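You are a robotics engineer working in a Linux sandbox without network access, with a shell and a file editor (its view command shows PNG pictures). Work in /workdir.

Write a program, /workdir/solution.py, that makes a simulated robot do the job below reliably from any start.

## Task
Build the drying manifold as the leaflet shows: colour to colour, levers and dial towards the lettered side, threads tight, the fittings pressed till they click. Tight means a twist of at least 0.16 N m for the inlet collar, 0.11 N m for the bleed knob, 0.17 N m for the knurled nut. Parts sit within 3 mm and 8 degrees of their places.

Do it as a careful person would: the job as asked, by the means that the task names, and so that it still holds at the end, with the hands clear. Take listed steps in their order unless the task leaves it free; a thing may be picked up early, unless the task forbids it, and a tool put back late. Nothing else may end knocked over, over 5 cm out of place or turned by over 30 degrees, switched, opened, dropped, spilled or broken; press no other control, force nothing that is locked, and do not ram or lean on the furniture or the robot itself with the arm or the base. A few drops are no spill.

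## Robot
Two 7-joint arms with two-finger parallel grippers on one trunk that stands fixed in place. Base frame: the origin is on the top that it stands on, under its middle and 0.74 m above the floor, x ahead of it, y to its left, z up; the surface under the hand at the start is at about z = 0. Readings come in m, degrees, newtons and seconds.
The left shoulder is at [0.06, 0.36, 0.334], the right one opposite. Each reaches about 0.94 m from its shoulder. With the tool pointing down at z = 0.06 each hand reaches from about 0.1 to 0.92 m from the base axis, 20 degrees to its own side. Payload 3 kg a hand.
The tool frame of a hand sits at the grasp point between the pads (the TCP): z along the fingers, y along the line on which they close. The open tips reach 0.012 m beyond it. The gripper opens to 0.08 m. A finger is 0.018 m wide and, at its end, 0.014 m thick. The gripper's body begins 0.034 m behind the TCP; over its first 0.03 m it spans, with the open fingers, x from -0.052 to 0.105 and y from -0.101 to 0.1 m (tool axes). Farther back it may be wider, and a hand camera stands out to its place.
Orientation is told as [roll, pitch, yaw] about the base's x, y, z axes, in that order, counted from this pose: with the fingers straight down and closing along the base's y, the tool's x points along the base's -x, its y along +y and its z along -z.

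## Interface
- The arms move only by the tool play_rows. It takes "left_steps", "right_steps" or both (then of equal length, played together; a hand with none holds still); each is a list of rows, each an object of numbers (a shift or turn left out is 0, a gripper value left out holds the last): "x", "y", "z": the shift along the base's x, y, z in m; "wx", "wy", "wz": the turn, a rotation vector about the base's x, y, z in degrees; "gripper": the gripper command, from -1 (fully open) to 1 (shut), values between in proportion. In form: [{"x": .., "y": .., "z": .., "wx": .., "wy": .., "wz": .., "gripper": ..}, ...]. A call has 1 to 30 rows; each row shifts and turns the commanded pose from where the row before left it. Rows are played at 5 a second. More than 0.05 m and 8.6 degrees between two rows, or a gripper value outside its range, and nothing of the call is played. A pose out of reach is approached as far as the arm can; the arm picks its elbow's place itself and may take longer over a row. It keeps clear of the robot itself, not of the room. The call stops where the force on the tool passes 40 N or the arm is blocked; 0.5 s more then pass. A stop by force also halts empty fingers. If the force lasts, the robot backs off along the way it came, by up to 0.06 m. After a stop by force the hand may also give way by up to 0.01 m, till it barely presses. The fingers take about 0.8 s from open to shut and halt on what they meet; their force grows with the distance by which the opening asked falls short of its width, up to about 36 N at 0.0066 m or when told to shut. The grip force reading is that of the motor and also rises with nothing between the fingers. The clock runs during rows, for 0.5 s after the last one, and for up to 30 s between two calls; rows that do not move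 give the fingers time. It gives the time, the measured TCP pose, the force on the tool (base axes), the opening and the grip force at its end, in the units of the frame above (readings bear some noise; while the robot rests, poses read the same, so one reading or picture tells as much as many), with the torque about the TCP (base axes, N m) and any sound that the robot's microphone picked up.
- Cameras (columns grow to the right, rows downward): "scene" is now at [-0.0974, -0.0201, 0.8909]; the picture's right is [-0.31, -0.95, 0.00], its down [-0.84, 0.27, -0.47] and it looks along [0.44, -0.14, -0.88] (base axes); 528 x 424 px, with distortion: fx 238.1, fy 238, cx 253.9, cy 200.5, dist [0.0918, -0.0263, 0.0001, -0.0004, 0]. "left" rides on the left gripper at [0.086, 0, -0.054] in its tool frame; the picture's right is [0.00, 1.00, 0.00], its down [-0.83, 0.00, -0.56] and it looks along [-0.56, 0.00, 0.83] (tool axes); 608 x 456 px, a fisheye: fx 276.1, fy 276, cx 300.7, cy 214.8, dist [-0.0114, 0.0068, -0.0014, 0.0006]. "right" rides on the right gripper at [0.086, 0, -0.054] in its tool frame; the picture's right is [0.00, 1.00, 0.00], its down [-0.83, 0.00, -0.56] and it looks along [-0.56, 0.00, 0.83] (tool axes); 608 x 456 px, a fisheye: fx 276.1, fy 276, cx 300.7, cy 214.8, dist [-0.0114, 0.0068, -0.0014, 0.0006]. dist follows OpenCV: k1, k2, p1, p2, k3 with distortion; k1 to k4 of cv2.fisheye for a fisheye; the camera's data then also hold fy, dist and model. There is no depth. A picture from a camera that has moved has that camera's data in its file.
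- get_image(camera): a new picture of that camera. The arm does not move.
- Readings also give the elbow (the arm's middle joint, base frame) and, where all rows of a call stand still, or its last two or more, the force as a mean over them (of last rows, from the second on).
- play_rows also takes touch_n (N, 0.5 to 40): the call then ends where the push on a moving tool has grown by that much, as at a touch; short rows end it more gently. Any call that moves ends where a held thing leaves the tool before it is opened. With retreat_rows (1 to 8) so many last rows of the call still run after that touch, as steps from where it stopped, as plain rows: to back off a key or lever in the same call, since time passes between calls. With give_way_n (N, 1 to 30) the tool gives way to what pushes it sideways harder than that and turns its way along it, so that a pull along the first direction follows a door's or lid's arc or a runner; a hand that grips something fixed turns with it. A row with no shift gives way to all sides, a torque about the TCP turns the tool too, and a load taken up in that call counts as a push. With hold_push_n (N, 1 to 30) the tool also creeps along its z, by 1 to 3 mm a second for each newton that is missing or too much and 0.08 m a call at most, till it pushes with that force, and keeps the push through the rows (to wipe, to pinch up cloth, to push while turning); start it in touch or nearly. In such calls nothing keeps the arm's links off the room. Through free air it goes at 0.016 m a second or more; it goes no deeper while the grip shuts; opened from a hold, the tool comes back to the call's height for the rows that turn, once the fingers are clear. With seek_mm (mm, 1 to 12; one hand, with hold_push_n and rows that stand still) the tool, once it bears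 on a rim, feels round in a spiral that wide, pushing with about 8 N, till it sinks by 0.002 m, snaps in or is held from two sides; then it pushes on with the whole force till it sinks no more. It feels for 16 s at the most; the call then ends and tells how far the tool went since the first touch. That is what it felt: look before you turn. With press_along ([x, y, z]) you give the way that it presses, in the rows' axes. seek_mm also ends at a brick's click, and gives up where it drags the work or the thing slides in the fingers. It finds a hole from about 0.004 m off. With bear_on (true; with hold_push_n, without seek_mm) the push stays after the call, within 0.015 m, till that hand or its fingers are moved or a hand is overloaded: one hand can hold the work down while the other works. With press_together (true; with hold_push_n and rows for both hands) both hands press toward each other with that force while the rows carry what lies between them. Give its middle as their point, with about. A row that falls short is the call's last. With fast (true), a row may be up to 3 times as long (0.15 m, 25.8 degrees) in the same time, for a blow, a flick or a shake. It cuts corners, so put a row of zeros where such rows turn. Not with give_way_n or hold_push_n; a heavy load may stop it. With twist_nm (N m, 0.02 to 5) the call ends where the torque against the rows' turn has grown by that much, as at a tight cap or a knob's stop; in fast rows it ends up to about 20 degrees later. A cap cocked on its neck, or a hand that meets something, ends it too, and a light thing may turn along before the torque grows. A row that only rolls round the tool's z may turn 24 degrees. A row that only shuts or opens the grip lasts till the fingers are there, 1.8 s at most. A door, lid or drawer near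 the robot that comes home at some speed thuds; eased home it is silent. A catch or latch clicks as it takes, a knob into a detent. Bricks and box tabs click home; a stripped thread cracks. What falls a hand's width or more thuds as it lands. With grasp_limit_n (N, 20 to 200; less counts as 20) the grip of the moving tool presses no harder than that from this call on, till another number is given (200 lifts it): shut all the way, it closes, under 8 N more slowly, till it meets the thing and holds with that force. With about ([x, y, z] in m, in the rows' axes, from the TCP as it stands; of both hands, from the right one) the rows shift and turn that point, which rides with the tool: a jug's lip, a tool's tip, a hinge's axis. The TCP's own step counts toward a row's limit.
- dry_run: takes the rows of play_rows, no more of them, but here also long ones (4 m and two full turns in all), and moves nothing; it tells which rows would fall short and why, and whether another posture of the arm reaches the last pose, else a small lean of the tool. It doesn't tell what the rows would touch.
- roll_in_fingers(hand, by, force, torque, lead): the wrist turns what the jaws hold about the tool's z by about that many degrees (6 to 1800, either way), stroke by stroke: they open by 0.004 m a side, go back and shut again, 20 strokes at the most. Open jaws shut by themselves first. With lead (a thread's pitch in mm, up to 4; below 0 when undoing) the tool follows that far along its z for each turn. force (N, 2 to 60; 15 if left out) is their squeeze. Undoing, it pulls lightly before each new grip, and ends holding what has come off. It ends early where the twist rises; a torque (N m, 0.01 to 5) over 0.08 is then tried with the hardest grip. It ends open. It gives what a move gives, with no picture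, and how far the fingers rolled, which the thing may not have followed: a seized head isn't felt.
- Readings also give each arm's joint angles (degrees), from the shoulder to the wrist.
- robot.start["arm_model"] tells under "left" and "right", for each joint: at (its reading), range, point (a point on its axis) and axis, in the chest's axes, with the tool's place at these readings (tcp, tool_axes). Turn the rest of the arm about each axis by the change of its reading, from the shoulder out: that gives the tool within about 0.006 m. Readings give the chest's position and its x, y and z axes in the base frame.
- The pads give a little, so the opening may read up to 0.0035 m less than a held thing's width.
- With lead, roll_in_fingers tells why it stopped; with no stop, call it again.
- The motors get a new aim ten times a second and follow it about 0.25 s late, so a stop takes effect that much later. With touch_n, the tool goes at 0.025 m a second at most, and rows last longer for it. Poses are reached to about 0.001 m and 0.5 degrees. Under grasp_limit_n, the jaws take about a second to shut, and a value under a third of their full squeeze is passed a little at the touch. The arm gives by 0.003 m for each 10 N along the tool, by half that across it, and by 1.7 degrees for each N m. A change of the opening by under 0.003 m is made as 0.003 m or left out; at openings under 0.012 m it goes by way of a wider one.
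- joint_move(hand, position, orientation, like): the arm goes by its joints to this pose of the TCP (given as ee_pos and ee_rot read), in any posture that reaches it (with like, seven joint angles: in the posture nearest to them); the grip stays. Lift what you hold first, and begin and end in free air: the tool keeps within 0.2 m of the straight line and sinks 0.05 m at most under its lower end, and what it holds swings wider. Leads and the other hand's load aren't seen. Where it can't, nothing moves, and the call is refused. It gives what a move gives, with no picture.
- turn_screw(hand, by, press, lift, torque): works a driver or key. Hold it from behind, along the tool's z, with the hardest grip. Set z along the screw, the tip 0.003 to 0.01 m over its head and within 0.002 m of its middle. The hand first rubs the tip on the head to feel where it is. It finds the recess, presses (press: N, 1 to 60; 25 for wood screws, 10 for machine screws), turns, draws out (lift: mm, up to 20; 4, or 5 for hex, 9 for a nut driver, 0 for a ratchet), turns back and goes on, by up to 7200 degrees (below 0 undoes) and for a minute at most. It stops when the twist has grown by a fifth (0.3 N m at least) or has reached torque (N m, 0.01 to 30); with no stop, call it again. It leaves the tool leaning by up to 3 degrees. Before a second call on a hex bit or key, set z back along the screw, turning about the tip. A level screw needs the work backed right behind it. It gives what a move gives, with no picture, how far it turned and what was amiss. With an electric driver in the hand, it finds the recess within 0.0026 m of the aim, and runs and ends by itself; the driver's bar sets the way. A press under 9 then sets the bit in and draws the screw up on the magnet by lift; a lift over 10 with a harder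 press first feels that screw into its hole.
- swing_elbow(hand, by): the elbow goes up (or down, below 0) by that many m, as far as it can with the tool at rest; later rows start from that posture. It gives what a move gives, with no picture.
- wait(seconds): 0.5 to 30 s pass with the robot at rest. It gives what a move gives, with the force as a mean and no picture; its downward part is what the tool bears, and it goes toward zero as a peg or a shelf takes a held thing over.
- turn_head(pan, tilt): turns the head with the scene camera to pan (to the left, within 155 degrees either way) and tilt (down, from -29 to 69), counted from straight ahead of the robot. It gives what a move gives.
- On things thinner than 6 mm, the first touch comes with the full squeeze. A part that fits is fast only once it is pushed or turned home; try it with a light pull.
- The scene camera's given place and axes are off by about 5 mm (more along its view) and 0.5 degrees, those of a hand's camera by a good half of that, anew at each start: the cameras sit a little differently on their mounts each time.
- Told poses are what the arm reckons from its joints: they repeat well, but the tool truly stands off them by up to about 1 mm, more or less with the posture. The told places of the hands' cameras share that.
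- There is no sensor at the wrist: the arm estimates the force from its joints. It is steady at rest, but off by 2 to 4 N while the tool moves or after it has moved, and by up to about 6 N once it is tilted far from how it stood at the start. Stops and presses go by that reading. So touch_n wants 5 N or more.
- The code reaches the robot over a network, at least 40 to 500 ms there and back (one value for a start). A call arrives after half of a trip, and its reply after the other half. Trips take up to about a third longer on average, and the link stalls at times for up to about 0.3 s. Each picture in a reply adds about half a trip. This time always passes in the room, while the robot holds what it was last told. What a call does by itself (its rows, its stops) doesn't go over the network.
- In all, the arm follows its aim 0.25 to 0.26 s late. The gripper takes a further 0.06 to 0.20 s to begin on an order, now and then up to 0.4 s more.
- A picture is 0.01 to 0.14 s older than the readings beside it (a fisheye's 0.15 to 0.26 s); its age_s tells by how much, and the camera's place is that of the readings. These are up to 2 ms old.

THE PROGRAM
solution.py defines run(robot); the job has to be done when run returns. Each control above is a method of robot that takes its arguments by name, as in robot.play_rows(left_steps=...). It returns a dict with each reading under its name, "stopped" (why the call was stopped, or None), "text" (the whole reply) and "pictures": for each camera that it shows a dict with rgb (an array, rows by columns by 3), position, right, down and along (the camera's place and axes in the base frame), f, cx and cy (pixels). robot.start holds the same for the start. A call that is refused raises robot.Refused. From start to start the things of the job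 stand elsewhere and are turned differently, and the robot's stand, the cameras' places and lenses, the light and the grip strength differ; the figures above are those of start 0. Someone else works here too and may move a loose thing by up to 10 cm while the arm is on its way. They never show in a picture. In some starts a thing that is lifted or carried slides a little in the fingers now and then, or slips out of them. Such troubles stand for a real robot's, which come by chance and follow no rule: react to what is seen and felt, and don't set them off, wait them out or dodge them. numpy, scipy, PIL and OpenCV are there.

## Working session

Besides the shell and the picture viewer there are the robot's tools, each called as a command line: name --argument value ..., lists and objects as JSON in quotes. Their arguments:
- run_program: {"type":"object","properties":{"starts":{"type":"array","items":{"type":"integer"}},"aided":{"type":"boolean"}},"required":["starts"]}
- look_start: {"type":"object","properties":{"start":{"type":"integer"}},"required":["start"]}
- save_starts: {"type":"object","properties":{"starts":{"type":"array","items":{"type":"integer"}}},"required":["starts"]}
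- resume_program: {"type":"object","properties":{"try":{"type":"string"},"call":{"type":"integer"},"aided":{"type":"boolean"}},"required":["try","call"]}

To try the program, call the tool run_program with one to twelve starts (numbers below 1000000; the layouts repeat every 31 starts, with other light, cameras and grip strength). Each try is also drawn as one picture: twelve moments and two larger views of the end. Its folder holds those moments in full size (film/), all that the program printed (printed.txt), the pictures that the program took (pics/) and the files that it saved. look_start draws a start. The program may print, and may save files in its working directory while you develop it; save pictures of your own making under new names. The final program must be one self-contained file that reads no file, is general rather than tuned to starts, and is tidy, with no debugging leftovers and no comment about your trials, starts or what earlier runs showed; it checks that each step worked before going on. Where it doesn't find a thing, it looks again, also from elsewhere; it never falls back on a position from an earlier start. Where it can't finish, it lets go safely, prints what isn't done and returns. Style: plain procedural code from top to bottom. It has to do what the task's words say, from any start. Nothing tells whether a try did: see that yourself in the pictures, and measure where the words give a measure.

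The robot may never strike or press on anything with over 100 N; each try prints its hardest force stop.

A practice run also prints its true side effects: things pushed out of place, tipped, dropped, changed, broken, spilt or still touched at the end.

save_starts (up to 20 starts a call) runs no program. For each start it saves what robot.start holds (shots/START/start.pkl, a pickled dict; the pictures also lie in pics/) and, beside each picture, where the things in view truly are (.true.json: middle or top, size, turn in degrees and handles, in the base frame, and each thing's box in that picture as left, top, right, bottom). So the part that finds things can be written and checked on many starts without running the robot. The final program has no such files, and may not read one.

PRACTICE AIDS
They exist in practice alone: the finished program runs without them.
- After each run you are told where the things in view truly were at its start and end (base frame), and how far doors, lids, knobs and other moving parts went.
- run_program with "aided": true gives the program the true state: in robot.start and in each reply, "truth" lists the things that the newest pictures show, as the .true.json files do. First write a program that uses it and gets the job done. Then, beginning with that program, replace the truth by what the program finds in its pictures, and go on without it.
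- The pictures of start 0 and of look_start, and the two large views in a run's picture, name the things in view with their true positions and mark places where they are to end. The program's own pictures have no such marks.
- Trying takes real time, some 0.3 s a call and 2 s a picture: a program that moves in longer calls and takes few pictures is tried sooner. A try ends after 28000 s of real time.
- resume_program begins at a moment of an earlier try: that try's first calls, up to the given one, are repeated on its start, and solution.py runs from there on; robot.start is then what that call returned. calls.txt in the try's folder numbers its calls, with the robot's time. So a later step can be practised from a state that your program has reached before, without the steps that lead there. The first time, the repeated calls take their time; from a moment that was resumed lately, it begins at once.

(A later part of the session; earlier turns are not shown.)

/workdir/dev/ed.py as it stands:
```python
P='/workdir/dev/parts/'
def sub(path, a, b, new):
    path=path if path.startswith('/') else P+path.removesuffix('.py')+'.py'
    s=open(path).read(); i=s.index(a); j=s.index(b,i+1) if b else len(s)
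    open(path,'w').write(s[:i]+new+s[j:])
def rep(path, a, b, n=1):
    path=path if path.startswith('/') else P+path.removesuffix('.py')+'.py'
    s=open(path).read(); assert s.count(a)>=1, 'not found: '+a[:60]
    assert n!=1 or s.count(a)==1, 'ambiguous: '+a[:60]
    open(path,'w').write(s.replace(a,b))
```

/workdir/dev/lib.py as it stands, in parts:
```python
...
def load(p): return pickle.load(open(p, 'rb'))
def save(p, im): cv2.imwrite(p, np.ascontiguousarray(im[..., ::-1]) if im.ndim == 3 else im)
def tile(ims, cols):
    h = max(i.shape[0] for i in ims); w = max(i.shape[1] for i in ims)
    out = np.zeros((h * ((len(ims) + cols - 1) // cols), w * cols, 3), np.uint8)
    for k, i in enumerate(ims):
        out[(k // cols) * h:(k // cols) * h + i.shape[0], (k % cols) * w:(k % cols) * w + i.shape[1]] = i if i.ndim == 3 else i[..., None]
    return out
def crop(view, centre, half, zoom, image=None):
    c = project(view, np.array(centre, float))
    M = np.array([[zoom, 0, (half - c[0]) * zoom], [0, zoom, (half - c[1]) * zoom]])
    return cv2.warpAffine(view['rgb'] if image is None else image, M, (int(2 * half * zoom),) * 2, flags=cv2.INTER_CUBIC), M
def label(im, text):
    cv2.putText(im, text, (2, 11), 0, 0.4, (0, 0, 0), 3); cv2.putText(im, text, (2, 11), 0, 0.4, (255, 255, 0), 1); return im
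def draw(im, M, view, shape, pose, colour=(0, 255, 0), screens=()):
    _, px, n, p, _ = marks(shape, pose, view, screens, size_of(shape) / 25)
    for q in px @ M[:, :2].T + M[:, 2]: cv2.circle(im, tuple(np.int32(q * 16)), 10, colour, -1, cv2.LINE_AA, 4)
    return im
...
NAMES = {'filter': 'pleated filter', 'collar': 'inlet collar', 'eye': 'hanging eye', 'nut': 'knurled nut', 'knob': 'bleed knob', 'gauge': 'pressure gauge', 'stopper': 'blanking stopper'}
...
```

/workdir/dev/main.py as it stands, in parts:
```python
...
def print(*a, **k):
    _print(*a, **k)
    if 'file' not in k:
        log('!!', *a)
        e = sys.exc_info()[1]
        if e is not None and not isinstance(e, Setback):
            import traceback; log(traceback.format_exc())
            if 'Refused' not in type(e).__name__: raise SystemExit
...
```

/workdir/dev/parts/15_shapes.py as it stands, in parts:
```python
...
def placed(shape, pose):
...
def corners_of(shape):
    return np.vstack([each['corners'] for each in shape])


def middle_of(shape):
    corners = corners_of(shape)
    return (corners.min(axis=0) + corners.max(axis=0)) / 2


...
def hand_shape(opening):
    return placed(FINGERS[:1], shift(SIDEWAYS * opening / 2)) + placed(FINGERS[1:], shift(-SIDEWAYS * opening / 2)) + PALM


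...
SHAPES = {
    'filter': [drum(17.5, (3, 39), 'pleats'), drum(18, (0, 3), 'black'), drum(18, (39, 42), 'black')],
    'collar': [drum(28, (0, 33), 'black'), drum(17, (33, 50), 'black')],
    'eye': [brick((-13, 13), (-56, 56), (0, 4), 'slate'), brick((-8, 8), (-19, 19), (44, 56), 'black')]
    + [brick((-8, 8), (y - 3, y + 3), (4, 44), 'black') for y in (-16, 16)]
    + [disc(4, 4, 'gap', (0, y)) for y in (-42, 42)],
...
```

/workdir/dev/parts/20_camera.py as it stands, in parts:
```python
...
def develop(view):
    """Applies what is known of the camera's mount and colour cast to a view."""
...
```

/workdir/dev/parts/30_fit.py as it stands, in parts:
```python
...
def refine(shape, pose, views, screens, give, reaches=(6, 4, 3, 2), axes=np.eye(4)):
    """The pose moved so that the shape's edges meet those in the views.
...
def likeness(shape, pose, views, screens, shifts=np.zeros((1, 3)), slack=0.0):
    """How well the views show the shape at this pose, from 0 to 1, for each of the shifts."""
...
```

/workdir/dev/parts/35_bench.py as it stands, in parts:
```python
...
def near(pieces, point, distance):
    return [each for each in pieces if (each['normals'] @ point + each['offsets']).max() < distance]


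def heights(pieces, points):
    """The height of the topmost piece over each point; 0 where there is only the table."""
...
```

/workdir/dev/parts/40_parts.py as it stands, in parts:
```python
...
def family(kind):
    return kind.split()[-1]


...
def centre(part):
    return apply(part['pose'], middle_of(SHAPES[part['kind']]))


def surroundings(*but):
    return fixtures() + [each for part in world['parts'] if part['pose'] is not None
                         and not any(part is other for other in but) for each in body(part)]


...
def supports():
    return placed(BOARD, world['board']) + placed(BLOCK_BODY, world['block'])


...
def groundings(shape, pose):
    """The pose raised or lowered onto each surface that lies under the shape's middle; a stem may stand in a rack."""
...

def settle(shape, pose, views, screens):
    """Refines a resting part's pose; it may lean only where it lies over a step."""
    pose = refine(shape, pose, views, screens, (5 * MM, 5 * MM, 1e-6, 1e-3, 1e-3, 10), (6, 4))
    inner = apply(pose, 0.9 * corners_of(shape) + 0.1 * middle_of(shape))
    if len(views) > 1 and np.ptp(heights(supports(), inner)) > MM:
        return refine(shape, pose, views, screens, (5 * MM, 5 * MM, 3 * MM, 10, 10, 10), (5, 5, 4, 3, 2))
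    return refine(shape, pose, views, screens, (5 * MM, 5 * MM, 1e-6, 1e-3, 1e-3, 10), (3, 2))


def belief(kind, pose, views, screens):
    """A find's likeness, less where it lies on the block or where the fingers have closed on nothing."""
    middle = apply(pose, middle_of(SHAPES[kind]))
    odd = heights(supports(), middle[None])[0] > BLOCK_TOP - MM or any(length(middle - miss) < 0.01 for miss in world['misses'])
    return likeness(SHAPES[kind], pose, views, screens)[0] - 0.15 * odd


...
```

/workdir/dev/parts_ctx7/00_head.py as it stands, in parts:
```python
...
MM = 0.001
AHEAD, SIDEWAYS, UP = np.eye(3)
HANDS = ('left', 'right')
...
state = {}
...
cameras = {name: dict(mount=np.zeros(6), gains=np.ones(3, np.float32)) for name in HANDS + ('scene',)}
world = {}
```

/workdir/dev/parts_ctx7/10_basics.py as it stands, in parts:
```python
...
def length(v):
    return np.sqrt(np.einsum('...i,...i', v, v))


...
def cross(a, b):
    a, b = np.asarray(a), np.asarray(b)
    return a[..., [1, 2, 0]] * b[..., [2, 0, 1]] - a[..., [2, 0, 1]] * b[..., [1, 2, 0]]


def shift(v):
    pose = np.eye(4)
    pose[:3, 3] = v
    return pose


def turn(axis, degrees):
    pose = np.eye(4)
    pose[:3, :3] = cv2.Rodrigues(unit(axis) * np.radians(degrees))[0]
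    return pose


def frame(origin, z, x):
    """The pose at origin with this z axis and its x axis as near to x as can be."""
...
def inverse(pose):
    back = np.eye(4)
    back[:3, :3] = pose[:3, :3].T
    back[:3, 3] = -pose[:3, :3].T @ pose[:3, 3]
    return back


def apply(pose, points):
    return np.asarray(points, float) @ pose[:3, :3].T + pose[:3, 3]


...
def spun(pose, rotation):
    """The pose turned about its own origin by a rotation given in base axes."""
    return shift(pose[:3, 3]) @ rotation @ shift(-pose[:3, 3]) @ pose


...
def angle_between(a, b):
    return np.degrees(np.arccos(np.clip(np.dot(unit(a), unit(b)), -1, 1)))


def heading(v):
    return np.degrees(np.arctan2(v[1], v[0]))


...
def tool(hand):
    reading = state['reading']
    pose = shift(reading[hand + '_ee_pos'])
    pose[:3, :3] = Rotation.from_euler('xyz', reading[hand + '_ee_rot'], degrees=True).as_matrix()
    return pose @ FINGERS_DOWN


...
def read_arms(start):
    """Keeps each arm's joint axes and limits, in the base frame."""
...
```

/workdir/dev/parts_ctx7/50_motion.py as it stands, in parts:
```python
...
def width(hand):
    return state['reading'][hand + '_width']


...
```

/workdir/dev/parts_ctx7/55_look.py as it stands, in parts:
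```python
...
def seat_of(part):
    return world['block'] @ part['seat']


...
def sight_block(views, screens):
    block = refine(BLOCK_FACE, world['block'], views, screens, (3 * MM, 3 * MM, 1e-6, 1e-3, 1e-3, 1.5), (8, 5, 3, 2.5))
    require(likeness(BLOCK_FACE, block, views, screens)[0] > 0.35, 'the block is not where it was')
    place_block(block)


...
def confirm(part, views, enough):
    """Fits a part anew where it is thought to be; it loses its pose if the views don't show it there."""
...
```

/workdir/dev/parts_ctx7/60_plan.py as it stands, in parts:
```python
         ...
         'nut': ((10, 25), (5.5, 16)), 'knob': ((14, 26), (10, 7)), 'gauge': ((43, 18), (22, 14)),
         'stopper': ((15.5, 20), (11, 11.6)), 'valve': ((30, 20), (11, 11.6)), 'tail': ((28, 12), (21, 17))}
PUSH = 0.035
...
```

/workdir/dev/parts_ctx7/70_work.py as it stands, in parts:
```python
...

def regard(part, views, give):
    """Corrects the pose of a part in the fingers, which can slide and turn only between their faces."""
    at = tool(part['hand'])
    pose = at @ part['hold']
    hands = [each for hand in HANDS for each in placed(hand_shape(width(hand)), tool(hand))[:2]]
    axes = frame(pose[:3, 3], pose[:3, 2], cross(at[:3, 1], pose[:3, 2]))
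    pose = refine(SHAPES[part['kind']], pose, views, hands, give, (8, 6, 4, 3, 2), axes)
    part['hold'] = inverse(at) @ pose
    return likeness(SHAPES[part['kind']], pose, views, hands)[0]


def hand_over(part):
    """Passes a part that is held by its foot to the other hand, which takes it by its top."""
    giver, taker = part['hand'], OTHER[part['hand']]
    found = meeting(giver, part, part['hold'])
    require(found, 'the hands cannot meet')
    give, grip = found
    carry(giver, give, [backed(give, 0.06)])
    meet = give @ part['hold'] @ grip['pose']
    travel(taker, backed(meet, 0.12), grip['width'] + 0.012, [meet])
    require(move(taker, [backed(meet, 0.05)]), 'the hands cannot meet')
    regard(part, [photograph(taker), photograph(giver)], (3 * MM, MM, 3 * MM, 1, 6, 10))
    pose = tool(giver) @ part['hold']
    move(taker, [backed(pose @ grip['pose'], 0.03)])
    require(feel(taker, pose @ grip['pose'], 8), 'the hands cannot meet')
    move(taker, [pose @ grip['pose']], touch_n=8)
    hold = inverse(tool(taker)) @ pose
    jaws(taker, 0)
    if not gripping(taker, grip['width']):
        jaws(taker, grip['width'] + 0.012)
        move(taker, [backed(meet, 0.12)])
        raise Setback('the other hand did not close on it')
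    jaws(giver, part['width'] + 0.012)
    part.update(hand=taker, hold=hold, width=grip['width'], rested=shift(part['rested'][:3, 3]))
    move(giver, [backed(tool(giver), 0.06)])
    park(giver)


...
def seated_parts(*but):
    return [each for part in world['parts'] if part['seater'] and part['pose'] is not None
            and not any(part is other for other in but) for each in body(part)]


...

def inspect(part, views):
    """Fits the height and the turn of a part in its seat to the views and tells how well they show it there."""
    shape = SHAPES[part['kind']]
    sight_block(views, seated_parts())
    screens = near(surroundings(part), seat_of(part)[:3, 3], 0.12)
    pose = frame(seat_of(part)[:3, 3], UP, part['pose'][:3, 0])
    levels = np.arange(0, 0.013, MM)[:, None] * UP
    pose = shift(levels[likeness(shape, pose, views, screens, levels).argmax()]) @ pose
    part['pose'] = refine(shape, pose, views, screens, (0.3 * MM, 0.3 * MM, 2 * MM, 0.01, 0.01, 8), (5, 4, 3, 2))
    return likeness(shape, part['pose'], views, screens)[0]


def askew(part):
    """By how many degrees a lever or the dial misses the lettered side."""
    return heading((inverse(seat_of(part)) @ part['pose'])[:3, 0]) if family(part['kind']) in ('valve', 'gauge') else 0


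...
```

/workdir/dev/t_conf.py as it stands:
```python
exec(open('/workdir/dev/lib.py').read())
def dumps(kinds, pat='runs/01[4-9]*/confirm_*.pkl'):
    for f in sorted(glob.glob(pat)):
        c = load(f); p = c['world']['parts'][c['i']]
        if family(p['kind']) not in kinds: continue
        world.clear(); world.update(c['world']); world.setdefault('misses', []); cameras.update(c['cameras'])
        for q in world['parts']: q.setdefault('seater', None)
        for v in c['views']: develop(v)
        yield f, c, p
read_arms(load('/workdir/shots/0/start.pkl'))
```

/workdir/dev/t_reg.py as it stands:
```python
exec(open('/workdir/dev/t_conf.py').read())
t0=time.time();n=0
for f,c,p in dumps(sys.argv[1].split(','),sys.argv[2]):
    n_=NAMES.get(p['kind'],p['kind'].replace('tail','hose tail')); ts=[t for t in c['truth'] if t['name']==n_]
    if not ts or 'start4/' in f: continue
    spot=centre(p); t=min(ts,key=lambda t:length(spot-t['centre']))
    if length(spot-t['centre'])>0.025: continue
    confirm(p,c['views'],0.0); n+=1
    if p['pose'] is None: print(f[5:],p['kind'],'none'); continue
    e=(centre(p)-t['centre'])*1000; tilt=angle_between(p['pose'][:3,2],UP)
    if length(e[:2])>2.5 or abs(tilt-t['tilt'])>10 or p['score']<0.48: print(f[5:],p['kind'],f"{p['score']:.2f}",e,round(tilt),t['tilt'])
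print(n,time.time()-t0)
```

```bash
cd /workdir; export OMP_NUM_THREADS=1 OPENBLAS_NUM_THREADS=1; cat > /tmp/t.py <<'E'
exec(open('/workdir/dev/lib.py').read())
ims=[]
for f in ('0/confirm_201','0/regard_204','0/regard_205','0/inspect_206','10/confirm_106','10/regard_108','10/inspect_109','10/inspect_111'):
    d=load(f'/workdir/runs/021_start{f}.pkl'); cameras.update(d['cameras']); world.update(d['world']); state['reading']=d['reading']; p=world['parts'][d['i']]
    pose=tool(p['hand'])@p['hold'] if p['hand'] else p['pose']; sh=SHAPES[p['kind']]
    for v in d['views']:
        develop(v); c=apply(pose,middle_of(sh)); half=int(v['f']*0.04/length(c-v['pose'][:3,3])); im,M=crop(v,c,half,130/half); draw(im,M,v,sh,pose); ims.append(label(im,f))
    print(f,[f"{likeness(sh,pose@turn(UP,a),d['views'],[])[0]:.2f}" for a in range(-60,61,10)])
save('/tmp/a.png',tile(ims,6))
E
python /tmp/t.py; for s in 1 3 8 10; do echo "-- $s"; python dev/lg.py 021_start$s | grep -B14 -A14 'stopper: it has not' | grep -v -E 'joint_move|confirm|==' | cut -c1-170; done
```

```text
0/confirm_201 ['0.53', '0.55', '0.58', '0.59', '0.56', '0.57', '0.57', '0.59', '0.56', '0.57', '0.55', '0.54', '0.59']
0/regard_204 ['0.23', '0.23', '0.28', '0.26', '0.25', '0.27', '0.23', '0.21', '0.22', '0.20', '0.28', '0.22', '0.25']
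0/regard_205 ['0.09', '0.09', '0.13', '0.20', '0.06', '0.11', '0.07', '0.10', '0.10', '0.10', '0.09', '0.09', '0.09']
0/inspect_206 ['0.29', '0.26', '0.31', '0.44', '0.38', '0.31', '0.30', '0.29', '0.29', '0.31', '0.27', '0.29', '0.28']
10/confirm_106 ['0.42', '0.43', '0.42', '0.45', '0.47', '0.50', '0.45', '0.50', '0.52', '0.48', '0.47', '0.43', '0.41']
10/regard_108 ['0.26', '0.28', '0.25', '0.26', '0.24', '0.27', '0.34', '0.32', '0.24', '0.25', '0.22', '0.17', '0.19']
10/inspect_109 ['0.25', '0.29', '0.27', '0.27', '0.27', '0.34', '0.43', '0.33', '0.31', '0.28', '0.27', '0.28', '0.28']
10/inspect_111 ['0.14', '0.12', '0.13', '0.12', '0.14', '0.15', '0.26', '0.16', '0.15', '0.14', '0.13', '0.11', '0.12']
-- 1
 taken pic74 w10.4
 regard after pic76 0.54 at [380.3 -10.9 225.9] tilt 48 err [0.3 2.1 -1.1] tt 44
 handed w18.7
 regard after pic77 0.33 at [366.1 43.8 120.1] tilt 0 err [1.1 -0.2 -1.9] tt 2
 #617 r row 2: touch p[367. 44.3 68.3] f[-0.8, 0.8, -0.9] w18.7
 #618 r hp7 p[367.1 44.8 61.6] f[-0.8, -0.7, 6.7] w18.7
 #619 r hp7 p[367.2 44.8 61.6] f[-0.6, -0.6, 6.7] w18.7
 entered rise -0.7
 #620 r hp26, give_way_n: 4 p[367.4 44.9 61.3] f[-1.3, -2.9, 26.6] w18.7
 #621 r hp30, give_way_n: 4 p[367.4 44.9 61.3] f[-1.5, -1.1, 28.4] w18.7
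 #622 r hp30, give_way_n: 4 p[367.4 45. 61.3] f[-2.2, -1.7, 31.1] w18.7
 #623 r hp4, give_way_n: 4 p[366.9 44.1 61.6] f[1.2, 2.1, 5.1] w18.7
 release rise -0.7
 inspect pic78 0.43 rise -0.3 at [365.6 43.8 49.7] tilt 0 err [-0.4 -0.2 -1.3] tt 0
!! stopper: it has not clicked
 inspect pic80 0.53 rise -0.3 at [365.6 43.6 49.6] tilt 0 err [-0.4 -0.4 -1.4] tt 0
 regain stopper askew 0.0 clicked False
 take stopper right top w20 o29 cost 0.0 lean 0
 taken pic81 w18.7
 regard after pic82 0.38 at [365.5 43.8 119.9] tilt 0 err [-0.5 -0.2 -1.1] tt 0
 #651 r row 3: touch p[366.3 43.9 62.9] f[-0.3, 1.3, 1.8] w18.7
 #652 r hp7 p[366.6 44.3 62.8] f[-1.4, 0.0, 6.2] w18.7
 entered rise 0.0
 #653 r hp26, give_way_n: 4 heard: snap p[366.3 44.2 61.5] f[0.6, 1.3, 22.6] w18.7
 #654 r hp4, give_way_n: 4 p[366.3 44.2 61.6] f[2.0, 2.2, 5.0] w18.7
 release rise -1.2
 inspect pic83 0.45 rise -1.1 at [365.6 43.9 48.8] tilt 0 err [-0.4 -0.1 -1.2] tt 0
-- 3
 taken pic88 w10.4
 regard after pic90 0.54 at [379.3 -9.8 227.9] tilt 47 err [0.3 3.2 -1.1] tt 44
 handed w19.1
 regard after pic91 0.32 at [367.7 -157.8 119.7] tilt 0 err [0.7 -0.8 -2.3] tt 2
 #793 r row 1: touch p[368. -157.1 71.7] f[0.1, -1.8, -0.7] w18.7
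 #794 r hp7 p[367.7 -157.2 63.3] f[1.6, -1.8, -1.4] w18.7
 #795 r hp7 p[367.9 -157. 62.1] f[-1.8, -5.3, 6.6] w18.7
 entered rise -1.0
 #796 r hp26, give_way_n: 4 row 3: 40N p[368.2 -156.9 62.3] f[-2.1, -0.7, 0.3] w18.7
 #797 r hp30, give_way_n: 4 p[368.2 -157.1 61.4] f[-3.2, -3.3, 29.9] w18.7
 #798 r hp30, give_way_n: 4 p[368.2 -157.1 61.4] f[-3.0, -3.5, 29.7] w18.7
 #799 r hp4, give_way_n: 4 p[367.9 -157.4 62.] f[1.1, 0.8, 4.2] w18.7
 release rise -1.1
 inspect pic92 0.40 rise -0.8 at [366.9 -156.8 49.2] tilt 0 err [-0.1 0.2 -1.8] tt 0
!! stopper: it has not clicked
 inspect pic94 0.56 rise -0.5 at [366.6 -156.8 49.5] tilt 0 err [-0.4 0.2 -1.5] tt 0
 regain stopper askew 0.0 clicked False
 take stopper right top w20 o29 cost 0.0 lean 0
 taken pic95 w18.7
 regard after pic96 0.32 at [367.3 -157.4 120.1] tilt 0 err [-0.7 -0.4 -0.9] tt 1
 #827 r row 3: touch, heard: snap p[366.4 -157.1 61.7] f[-0.7, -0.7, -3.1] w18.7
 #828 r hp7 p[366.4 -157.1 61.6] f[-3.2, -1.3, 5.5] w18.7
 entered rise -0.6
 #829 r hp4, give_way_n: 4 p[366.4 -157.1 61.6] f[-2.3, -0.7, 2.8] w18.7
 release rise -0.6
 inspect pic97 0.45 rise -1.5 at [367. -156.7 48.5] tilt 0 err [-0. 0.3 -1.5] tt 0
-- 8
 take stopper left foot w12 o26 cost 0.0 lean 0
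 taken pic91 w10.6
 regard after pic93 0.53 at [380.5 -9.9 225.3] tilt 47 err [0.5 2.1 -0.7] tt 44
 handed w18.9
 regard after pic94 0.16 at [365.1 -154.3 119.3] tilt 0 err [0.1 -1.3 -1.7] tt 2
 #767 r row 3: touch p[365.7 -155. 61.3] f[-1.9, -1.2, 0.3] w18.9
 #768 r hp7 p[365.9 -155. 61.1] f[-2.4, -1.4, 4.2] w18.9
 entered rise -1.8
 #769 r hp26, give_way_n: 4 p[365.8 -154.8 60.9] f[-3.4, -1.5, 24.6] w18.9
 #770 r hp30, give_way_n: 4 p[365.8 -154.8 60.9] f[-4.3, -1.6, 29.2] w18.9
 #771 r hp30, give_way_n: 4 p[365.9 -154.8 60.9] f[-4.3, -1.5, 29.0] w18.9
 #772 r hp4, give_way_n: 4 p[365.1 -155.1 61.] f[0.4, -2.2, 3.6] w18.9
 release rise -1.9
 inspect pic95 0.44 rise -1.0 at [364.9 -154.6 49.3] tilt 0 err [-0.1 -0.6 -1.7] tt 0
!! stopper: it has not clicked
 inspect pic97 0.54 rise -0.1 at [364.5 -154. 50.2] tilt 0 err [-0.5 -0. -0.8] tt 0
 regain stopper askew 0.0 clicked False
 take stopper right top w20 o29 cost 0.0 lean 0
 taken pic98 w18.9
 regard after pic99 0.23 at [365.1 -153.5 120.2] tilt 0 err [-0.9 -0.5 -0.8] tt 1
 #801 r row 2: touch p[365.5 -154.5 63.7] f[-3.0, 0.8, 1.4] w18.9
 #802 r hp7 p[365.5 -154.5 63.7] f[-2.0, 0.2, 2.1] w18.9
 entered rise 0.1
 #803 r hp26, give_way_n: 4 heard: snap p[365.4 -154.9 62.3] f[-5.3, -1.1, 25.8] w18.9
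 #804 r hp4, give_way_n: 4 p[365.4 -154.9 62.4] f[0.0, 2.3, 6.1] w18.9
 release rise -1.2
 inspect pic100 0.46 rise -1.6 at [365. -153.9 48.7] tilt 0 err [0. 0.1 -1.3] tt 0
-- 10
 regard after pic97 0.57 at [380.1 -9.9 226.] tilt 49 err [0.1 1.1 -0.] tt 45
 handed w19.0
 regard after pic98 0.23 at [367.1 -250.8 118.8] tilt 0 err [0.1 0.2 -1.2] tt 1
 #806 r row 1: touch p[365.5 -249.9 72.] f[-2.1, 0.5, 1.5] w18.7
 #807 r hp7 p[365.5 -249.9 67.3] f[-0.8, -1.0, 1.8] w18.7
 #808 r hp7 p[366. -250.1 62.7] f[-0.7, 1.5, 2.2] w18.7
 #809 r hp7 p[366.1 -250.1 62.5] f[-2.4, 1.0, 7.2] w18.7
 entered rise -0.4
 #810 r hp26, give_way_n: 4 p[366.5 -249.9 61.5] f[-4.5, 0.4, 27.8] w18.9
 #811 r hp30, give_way_n: 4 p[366.6 -249.9 61.5] f[-2.7, -1.4, 30.1] w18.9
 #812 r hp30, give_way_n: 4 p[366.6 -249.9 61.5] f[-2.7, -1.4, 30.1] w18.9
 #813 r hp4, give_way_n: 4 p[365.7 -250.5 61.7] f[2.4, 3.9, 3.3] w19.0
 release rise -1.2
 inspect pic99 0.42 rise -0.8 at [366. -249.9 49.2] tilt 0 err [0. 0.1 -1.8] tt 0
!! stopper: it has not clicked
 inspect pic101 0.51 rise -0.4 at [365.7 -250. 49.6] tilt 0 err [-0.3 0. -1.4] tt 0
 regain stopper askew 0.0 clicked False
 take stopper right top w20 o29 cost 0.0 lean 0
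 taken pic102 w18.9
 regard after pic103 0.24 at [365.8 -250. 119.6] tilt 0 err [-0.2 0. -1.4] tt 0
 #841 r row 3: touch p[366.4 -250.1 63.3] f[-2.0, 0.8, 0.6] w18.9
 #842 r hp7 heard: snap p[365.9 -250.3 61.7] f[-3.5, 2.2, 4.8] w18.9
 entered rise -1.1
 #843 r hp4, give_way_n: 4 p[365.8 -250.3 61.7] f[-2.5, 1.4, 4.2] w19.0
 release rise -1.1
 inspect pic104 0.42 rise -1.5 at [365.9 -249.8 48.5] tilt 0 err [-1.1 0.2 -1.5] tt 0
```

View /tmp/a.png

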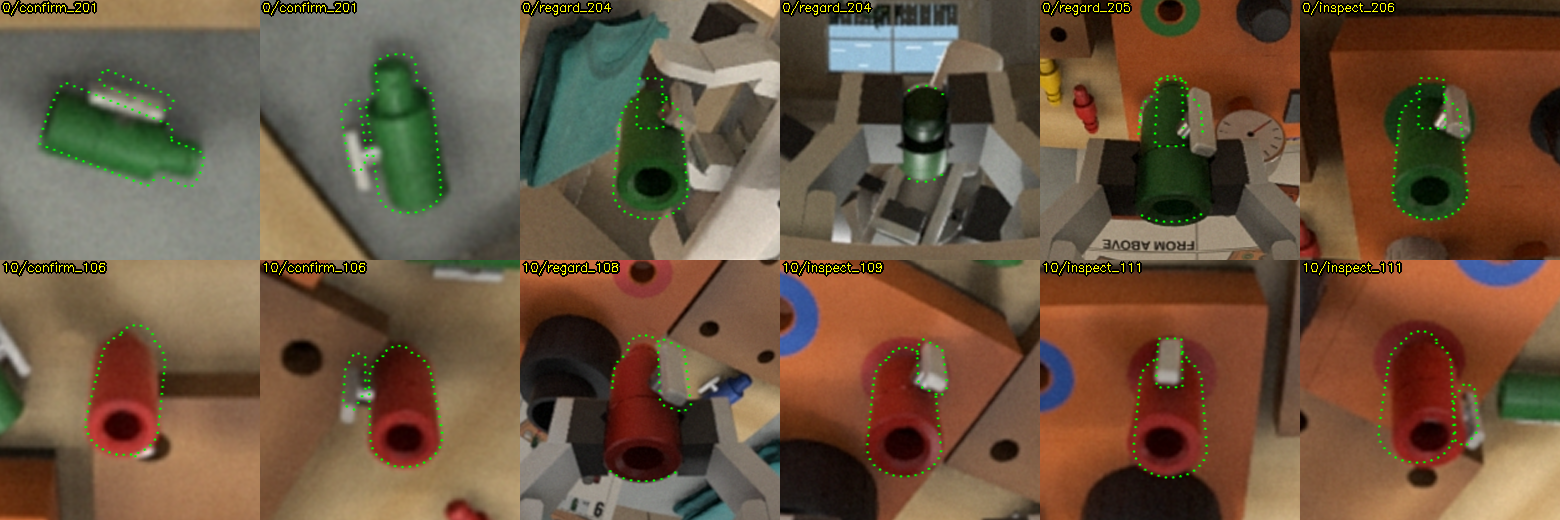

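```bash
cd /workdir; export OMP_NUM_THREADS=1 OPENBLAS_NUM_THREADS=1; cat dev/exp_body.py; cat > /tmp/t.py <<'E'
exec(open('/workdir/dev/t_conf.py').read())
seen=set()
for f,c,p in dumps('nut,knob,gauge,stopper,filter,valve,tail,collar,eye'.split(','),'runs/0[12][0-9]*/confirm_*.pkl'):
    if 'start4/' in f and '021' in f: continue
    n_=NAMES.get(p['kind'],p['kind'].replace('tail','hose tail')); ts=[t for t in c['truth'] if t['name']==n_]
    if not ts or len(c['views'])<2: continue
    spot=centre(p); t=min(ts,key=lambda t:length(spot-t['centre']))
    if length(spot-t['centre'])>0.012: continue
    shape=SHAPES[p['kind']]; inner=apply(p['pose'],0.9*corners_of(shape)+0.1*middle_of(shape))
    if np.ptp(heights(supports(),inner))<=MM: continue
    confirm(p,c['views'],0.0)
    if p['pose'] is None: continue
    sc=near(surroundings(p),spot,0.09); q=p['pose']; tilt=angle_between(q[:3,2],UP)
    z=UP*np.sign(q[2,2]) if abs(q[2,2])>0.7 else q[:3,2]*(1,1,0)
    lev=spun(shift(centre(p))@shift(-q[:3,3])@q,np.eye(4)); R=frame(0*UP,z,q[:3,0])
    lev=shift(centre(p))@R@shift(-middle_of(shape))
    best=max(likeness(shape,refine(shape,g,c['views'],sc,(5*MM,5*MM,1e-6,1e-3,1e-3,10),(4,3,2)),c['views'],sc)[0] for g in groundings(shape,lev))
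    print(f[5:],p['kind'],f"lean {p['score']:.2f} level {best:.2f} tilt {tilt:.0f} true {t['tilt']}")
E
python /tmp/t.py
```

```text
def body_(k, P, robot):
    p = P[{9: 5, 2: 5, 3: 1, 7: 1, 8: 3, 1: 3}[k]]
    def screw2(part):
        hand, wide = part['hand'], part['width'] + 8 * MM
        turns, half, level, twist = THREADS[part['kind']]
        axis = np.r_[(tool(hand) @ part['hold'])[:2, 3], seat_of(part)[2, 3] + (level + 12) * MM]
        middle = frame(axis, -UP, tool(hand)[:3, 0]); jaws(hand, wide); feel(hand, middle, 8)
        part['hold'] = inverse(tool(hand)) @ frame(axis - UP * (level + 12) * MM, UP, (tool(hand) @ part['hold'])[:3, 0])
        M = lambda: state['reading'][hand + '_moment'][2]; A = lambda: gap(middle, tool(hand))[1][2]
        n = 0
        while part['rolled'] < turns + 200 + 300 * (part['kind'] == 'nut'):
            play(hand, [{'gripper': 1 - wide / 0.04}] + rolling(half - A(), 23) + [{'gripper': 1.0}])
            st = play(hand, rolling(-2 * half, 23), twist_nm=0.3)['stopped']; part['rolled'] += max(half - A(), 20); n += 1
            if n % 3 == 0 or part['rolled'] > turns - 150:
                out = []
                for by in (4, 10):
                    play(hand, [{'gripper': 1 - wide / 0.04}] + rows_along(tool(hand), [spun(middle, turn(UP, by / 2))]) + [{'gripper': 1.0}] + still(3)); m0, a0 = M(), A()
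                    play(hand, rolling(-by, 1.01) + still(4)); m1, a1 = M(), A(); f = state['reading'][hand + '_ft_force']
                    play(hand, [{'gripper': 1 - wide / 0.04}] + still(3)); m2, a2 = M(), A(); part['rolled'] += by
                    out.append(f"by{by} m {m0:.2f} {m1:.2f} {m2:.2f} a {a1 - a0:.1f} {a2 - a1:.1f} f{np.hypot(*f[:2]):.0f}")
                log('TEST', part['kind'], f"{part['rolled']:.0f}", 'T' if st else '.', *out)
        return True
    globals()['screw'] = screw2
    persist('m', mount, p)
body_(k, P, robot)
016_start31/confirm_019.pkl gauge lean 0.69 level 0.70 tilt 90 true 90
016_start31/confirm_025.pkl gauge lean 0.71 level 0.48 tilt 103 true 101
016_start31/confirm_030.pkl green valve lean 0.64 level 0.63 tilt 90 true 90
016_start31/confirm_035.pkl green valve lean 0.65 level 0.64 tilt 92 true 90
016_start48/confirm_039.pkl red tail lean 0.54 level 0.54 tilt 90 true 90
016_start48/confirm_042.pkl red tail lean 0.46 level 0.58 tilt 88 true 90
016_start48/confirm_047.pkl red tail lean 0.46 level 0.57 tilt 88 true 90
016_start48/confirm_052.pkl red tail lean 0.45 level 0.55 tilt 88 true 90
016_start48/confirm_057.pkl red tail lean 0.45 level 0.55 tilt 87 true 90
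016_start48/confirm_062.pkl red tail lean 0.44 level 0.53 tilt 87 true 90
016_start48/confirm_067.pkl red tail lean 0.41 level 0.56 tilt 88 true 90
016_start48/confirm_069.pkl red tail lean 0.44 level 0.57 tilt 89 true 90
016_start48/confirm_074.pkl red tail lean 0.44 level 0.57 tilt 87 true 90
016_start48/confirm_076.pkl red tail lean 0.47 level 0.57 tilt 89 true 90
016_start48/confirm_095.pkl red tail lean 0.42 level 0.54 tilt 87 true 90
016_start48/confirm_100.pkl red tail lean 0.45 level 0.54 tilt 87 true 90
016_start48/confirm_227.pkl eye lean 0.74 level 0.74 tilt 0 true 0
016_start48/confirm_230.pkl eye lean 0.74 level 0.75 tilt 1 true 0
016_start50/confirm_365.pkl yellow tail lean 0.70 level 0.67 tilt 87 true 90
017_start4/confirm_007.pkl nut lean 0.78 level 0.77 tilt 1 true 0
018_start12/confirm_013.pkl red valve lean 0.61 level 0.44 tilt 105 true 107
018_start5/confirm_002.pkl blue tail lean 0.72 level 0.71 tilt 85 true 90
018_start5/confirm_004.pkl blue tail lean 0.74 level 0.68 tilt 85 true 90
021_start0/confirm_022.pkl green valve lean 0.65 level 0.63 tilt 90 true 90
021_start0/confirm_027.pkl green valve lean 0.65 level 0.65 tilt 92 true 90
021_start0/confirm_141.pkl gauge lean 0.67 level 0.64 tilt 89 true 90
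021_start0/confirm_147.pkl gauge lean 0.62 level 0.39 tilt 74 true 67
021_start0/confirm_165.pkl stopper lean 0.79 level 0.81 tilt 98 true 90
021_start0/confirm_179.pkl red valve lean 0.75 level 0.72 tilt 93 true 90
021_start1/confirm_040.pkl collar lean 0.83 level 0.63 tilt 14 true 12
021_start1/confirm_055.pkl nut lean 0.83 level 0.80 tilt 1 true 0
021_start1/confirm_065.pkl gauge lean 0.65 level 0.58 tilt 2 true 0
021_start10/confirm_106.pkl red valve lean 0.51 level 0.43 tilt 4 true 0
021_start2/confirm_108.pkl red tail lean 0.70 level 0.68 tilt 89 true 90
021_start3/confirm_049.pkl nut lean 0.81 level 0.79 tilt 2 true 0
021_start5/confirm_157.pkl blue tail lean 0.74 level 0.66 tilt 84 true 90
021_start7/confirm_019.pkl gauge lean 0.68 level 0.64 tilt 90 true 90
021_start7/confirm_024.pkl red tail lean 0.69 level 0.65 tilt 83 true 90
021_start7/confirm_131.pkl green valve lean 0.78 level 0.80 tilt 92 true 90
021_start9/confirm_094.pkl green valve lean 0.66 level 0.61 tilt 91 true 90
```

```bash
cd /workdir; export OMP_NUM_THREADS=1 OPENBLAS_NUM_THREADS=1; cat > /tmp/e.py <<'E'
exec(open('/workdir/dev/ed.py').read())
sub('40_parts','def settle(','def belief(','''def aimed(shape, pose, views, screens, span):
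    """A valve's pose spun by up to span degrees, so that its lever is where the views show it."""
    if shape[-1]['paint'] != 'lever':
        return pose
    screens = screens + placed(shape[:1], pose)
    by = max(range(-span, span + 1, 5), key=lambda by: likeness(shape[-1:], pose @ turn(UP, by), views, screens)[0] - abs(by) / 1000)
    return pose @ turn(UP, by)


def settle(shape, pose, views, screens):
    """Refines a resting part's pose; it leans only where it lies over a step and the views clearly show that."""
    sliding = (5 * MM, 5 * MM, 1e-6, 1e-3, 1e-3, 10)
    pose = refine(shape, pose, views, screens, sliding, (6, 4))
    pose = refine(shape, aimed(shape, pose, views, screens, 60), views, screens, sliding, (3, 2))
    inner = apply(pose, 0.9 * corners_of(shape) + 0.1 * middle_of(shape))
    if len(views) > 1 and np.ptp(heights(supports(), inner)) > MM:
        leaning = refine(shape, pose, views, screens, (5 * MM, 5 * MM, 3 * MM, 10, 10, 10), (6, 5, 5, 4, 3, 2))
        if likeness(shape, leaning, views, screens)[0] > likeness(shape, pose, views, screens)[0] + 0.11:
            return leaning
    return pose


''')
sub('70_work','def regard(','def hand_over(','''def regard(part, views, give):
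    """Corrects the pose of a part in the fingers, which can slide and turn only between their faces."""
    shape, at = SHAPES[part['kind']], tool(part['hand'])
    hands = [each for hand in HANDS for each in placed(hand_shape(width(hand)), tool(hand))[:2]]
    pose = at @ part['hold']
    axes = frame(pose[:3, 3], pose[:3, 2], cross(at[:3, 1], pose[:3, 2]))
    pose = refine(shape, pose, views, hands, give, (8, 6, 4), axes)
    pose = refine(shape, aimed(shape, pose, views, hands, 45), views, hands, give, (4, 3, 2), axes)
    part['hold'] = inverse(at) @ pose
    return likeness(shape, pose, views, hands)[0]


''')
sub('70_work','def inspect(','def askew(','''def inspect(part, views):
    """Fits the pose of a part in its seat to the views and tells how well they show it there."""
    shape = SHAPES[part['kind']]
    sight_block(views, seated_parts())
    screens = near(surroundings(part), seat_of(part)[:3, 3], 0.12)
    pose = frame(seat_of(part)[:3, 3], UP, part['pose'][:3, 0])
    levels = np.arange(0, 0.013, MM)[:, None] * UP
    pose = shift(levels[likeness(shape, pose, views, screens, levels).argmax()]) @ pose
    poses = [aimed(shape, pose, views, screens, 90)] + [pose @ turn(UP, 180)] * (part['kind'] == 'gauge')
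    poses = [refine(shape, each, views, screens, (0.3 * MM, 0.3 * MM, 2 * MM, 0.01, 0.01, 8), (5, 4, 3, 2)) for each in poses]
    part['pose'] = max(poses, key=lambda each: likeness(shape, each, views, screens)[0])
    return likeness(shape, part['pose'], views, screens)[0]


''')
rep('60_plan',"'stopper': ((15.5, 20)","'stopper': ((18.5, 20)")
E
python /tmp/e.py; cat > dev/t_ins.py <<'E'
exec(open('/workdir/dev/lib.py').read())
read_arms(load('/workdir/shots/0/start.pkl'))
def each(tag,kinds,pat):
    for f in sorted(glob.glob(f'runs/{pat}/{tag}_*.pkl')):
        if '021_start4/' in f: continue
        c=load(f); p=c['world']['parts'][c['i']]
        if family(p['kind']) not in kinds: continue
        world.clear(); world.update(c['world']); cameras.update(c['cameras']); state['reading']=c['reading']
        for v in c['views']: develop(v)
        ts=[t for t in c['truth'] if t['name']==NAMES.get(p['kind'],p['kind'])]
        if ts: yield f,c,p,ts[0]
w=lambda a:(a+180)%360-180
if __name__=='__main__':
  out=[]
  for f,c,p,t in each('regard',['valve'],sys.argv[1]):
    if len(c['views'])>1: continue
    p['hold']=p['hold']@turn(UP,np.random.uniform(-30,30)*('start0/regard_205' not in f))
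    s=regard(p,c['views'],(0.3*MM,0.1*MM,0.5*MM,0.1,0.5,10)); out.append(f"{w(heading((tool(p['hand'])@p['hold'])[:3,0])-t['yaw']+90):.0f}/{s:.2f}")
  print('regard',*out); out=[]
  for f,c,p,t in each('inspect',['valve'],sys.argv[1]):
    p['pose']=p['pose']@turn(UP,np.random.uniform(-50,50))
    s=inspect(p,c['views']); out.append(f"{w(heading(p['pose'][:3,0])-t['yaw']+90):.0f}/{s:.2f}")
  print('inspect',*out)
E
(python dev/t_ins.py '021_*' > /tmp/r1.txt &  python dev/t_reg.py valve,collar,eye,gauge 'runs/021_*/confirm_*.pkl' > /tmp/r2.txt; wait); cat /tmp/r1.txt /tmp/r2.txt
```

```text
regard -0/0.42 -4/0.41 -2/0.44 -1/0.37 1/0.44 -4/0.42 -1/0.54 1/0.37 -2/0.52 2/0.43 -0/0.48 -0/0.32 -1/0.43 1/0.39 2/0.57 -3/0.41 -1/0.44 3/0.39 -2/0.56 -4/0.26 -1/0.48 1/0.44 0/0.54 -4/0.39 -2/0.40 1/0.41 -0/0.45 -2/0.40 1/0.34 -3/0.35 1/0.48 -2/0.37
inspect 0/0.47 -1/0.24 -0/0.54 3/0.43 -0/0.51 -1/0.47 0/0.58 2/0.45 3/0.28 -0/0.25 -0/0.54 1/0.55 1/0.19 0/0.52 -22/0.25 -1/0.55 1/0.18 1/0.26 0/0.22 0/0.54 2/0.50 0/0.23 -2/0.28 -0/0.55 1/0.46 0/0.50 -0/0.15 0/0.55 0/0.45 -0/0.51 0/0.46 0/0.54 2/0.45 -4/0.42 2/0.45
021_start0/confirm_147.pkl gauge 0.54 [ 2.81  1.17 -5.66] 79 67
021_start0/confirm_194.pkl yellow valve 0.76 [-6.21  1.05 -1.69] 90 90
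021_start10/confirm_029.pkl green valve 0.69 [ 3.62  3.14 -1.69] 90 90
021_start7/confirm_118.pkl green valve 0.76 [-5.23 -0.87 -1.69] 90 90
021_start8/confirm_019.pkl blue valve 0.77 [-7.01 -0.48 -0.68] 90 90
021_start8/confirm_024.pkl blue valve 0.77 [-6.98 -0.28 -0.68] 90 90
021_start9/confirm_087.pkl yellow valve 0.76 [-5.   -1.38 -1.69] 90 90
99 43.9681031703949
```

```bash
cd /workdir; export OMP_NUM_THREADS=1 OPENBLAS_NUM_THREADS=1; cat > /tmp/e.py <<'E'
exec(open('/workdir/dev/ed.py').read())
sub('40_parts','def aimed(','def belief(','''def aimed(shape, pose, views, screens, span, floor=0.0):
    """A valve's pose spun by up to span degrees, so that its lever is above the floor and where the views show it."""
    if shape[-1]['paint'] != 'lever':
        return pose
    screens = screens + placed(shape[:1], pose)
    spins = [by for by in range(-span, span + 1, 5) if apply(pose @ turn(UP, by), shape[-1]['corners'])[:, 2].min() > floor - MM]
    return pose @ turn(UP, max(spins, key=lambda by: likeness(shape[-1:], pose @ turn(UP, by), views, screens)[0] - abs(by) / 1000))


def settle(shape, pose, views, screens):
    """Refines a resting part's pose; it leans only where it lies over a step and the views clearly show that."""
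    sliding = (5 * MM, 5 * MM, 1e-6, 1e-3, 1e-3, 10)
    pose = refine(shape, pose, views, screens, sliding, (6, 4))
    pose = aimed(shape, pose, views, screens, 60, apply(pose, corners_of(shape))[:, 2].min())
    level = refine(shape, pose, views, screens, sliding, (3, 2))
    inner = apply(pose, 0.9 * corners_of(shape) + 0.1 * middle_of(shape))
    if len(views) < 2 or np.ptp(heights(supports(), inner)) < MM:
        return level
    for reaches in ((6, 5, 5), (5, 4, 3, 2)):
        pose = refine(shape, pose, views, screens, (5 * MM, 5 * MM, 3 * MM, 10, 10, 10), reaches)
    return pose if likeness(shape, pose, views, screens)[0] > likeness(shape, level, views, screens)[0] + 0.11 else level


''')
rep('70_work','''    pose = frame(seat_of(part)[:3, 3], UP, part['pose'][:3, 0])
    levels = np.arange(0, 0.013, MM)[:, None] * UP
    pose = shift(levels[likeness(shape, pose, views, screens, levels).argmax()]) @ pose
    poses = [aimed(shape, pose, views, screens, 90)] + [pose @ turn(UP, 180)] * (part['kind'] == 'gauge')
''','''    pose = aimed(shape, frame(seat_of(part)[:3, 3], UP, part['pose'][:3, 0]), views, screens, 90)
    levels = np.arange(0, 0.013, MM)[:, None] * UP
    pose = shift(levels[likeness(shape, pose, views, screens, levels).argmax()]) @ pose
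    poses = [pose] + [pose @ turn(UP, 180)] * (part['kind'] == 'gauge')
''')
E
python /tmp/e.py; (python dev/t_ins.py '021_*' > /tmp/r1.txt &  python dev/t_reg.py valve,collar,eye,gauge 'runs/0[12][168]_*/confirm_*.pkl' > /tmp/r2.txt; wait); cat /tmp/r1.txt /tmp/r2.txt
```

```text
regard 1/0.45 1/0.38 1/0.52 -1/0.37 3/0.41 0/0.35 -1/0.53 1/0.35 -3/0.53 -1/0.41 -2/0.41 1/0.37 -2/0.49 2/0.40 -2/0.45 1/0.43 -0/0.43 3/0.39 -1/0.60 1/0.29 -2/0.42 -4/0.43 -1/0.48 1/0.39 -2/0.38 2/0.37 1/0.49 -2/0.40 -2/0.43 -2/0.31 0/0.49 -2/0.39
inspect 0/0.47 -1/0.25 0/0.55 2/0.43 -0/0.51 -1/0.49 0/0.57 2/0.45 2/0.30 0/0.26 -0/0.55 1/0.55 1/0.49 0/0.52 1/0.23 -1/0.55 0/0.47 1/0.26 1/0.21 0/0.54 2/0.50 -0/0.23 -2/0.28 -0/0.55 1/0.46 0/0.50 0/0.48 0/0.55 0/0.46 -0/0.52 -0/0.46 0/0.54 1/0.46 -1/0.40 2/0.44
021_start0/confirm_147.pkl gauge 0.54 [ 2.81  1.17 -5.66] 79 67
189 74.10102391242981
```

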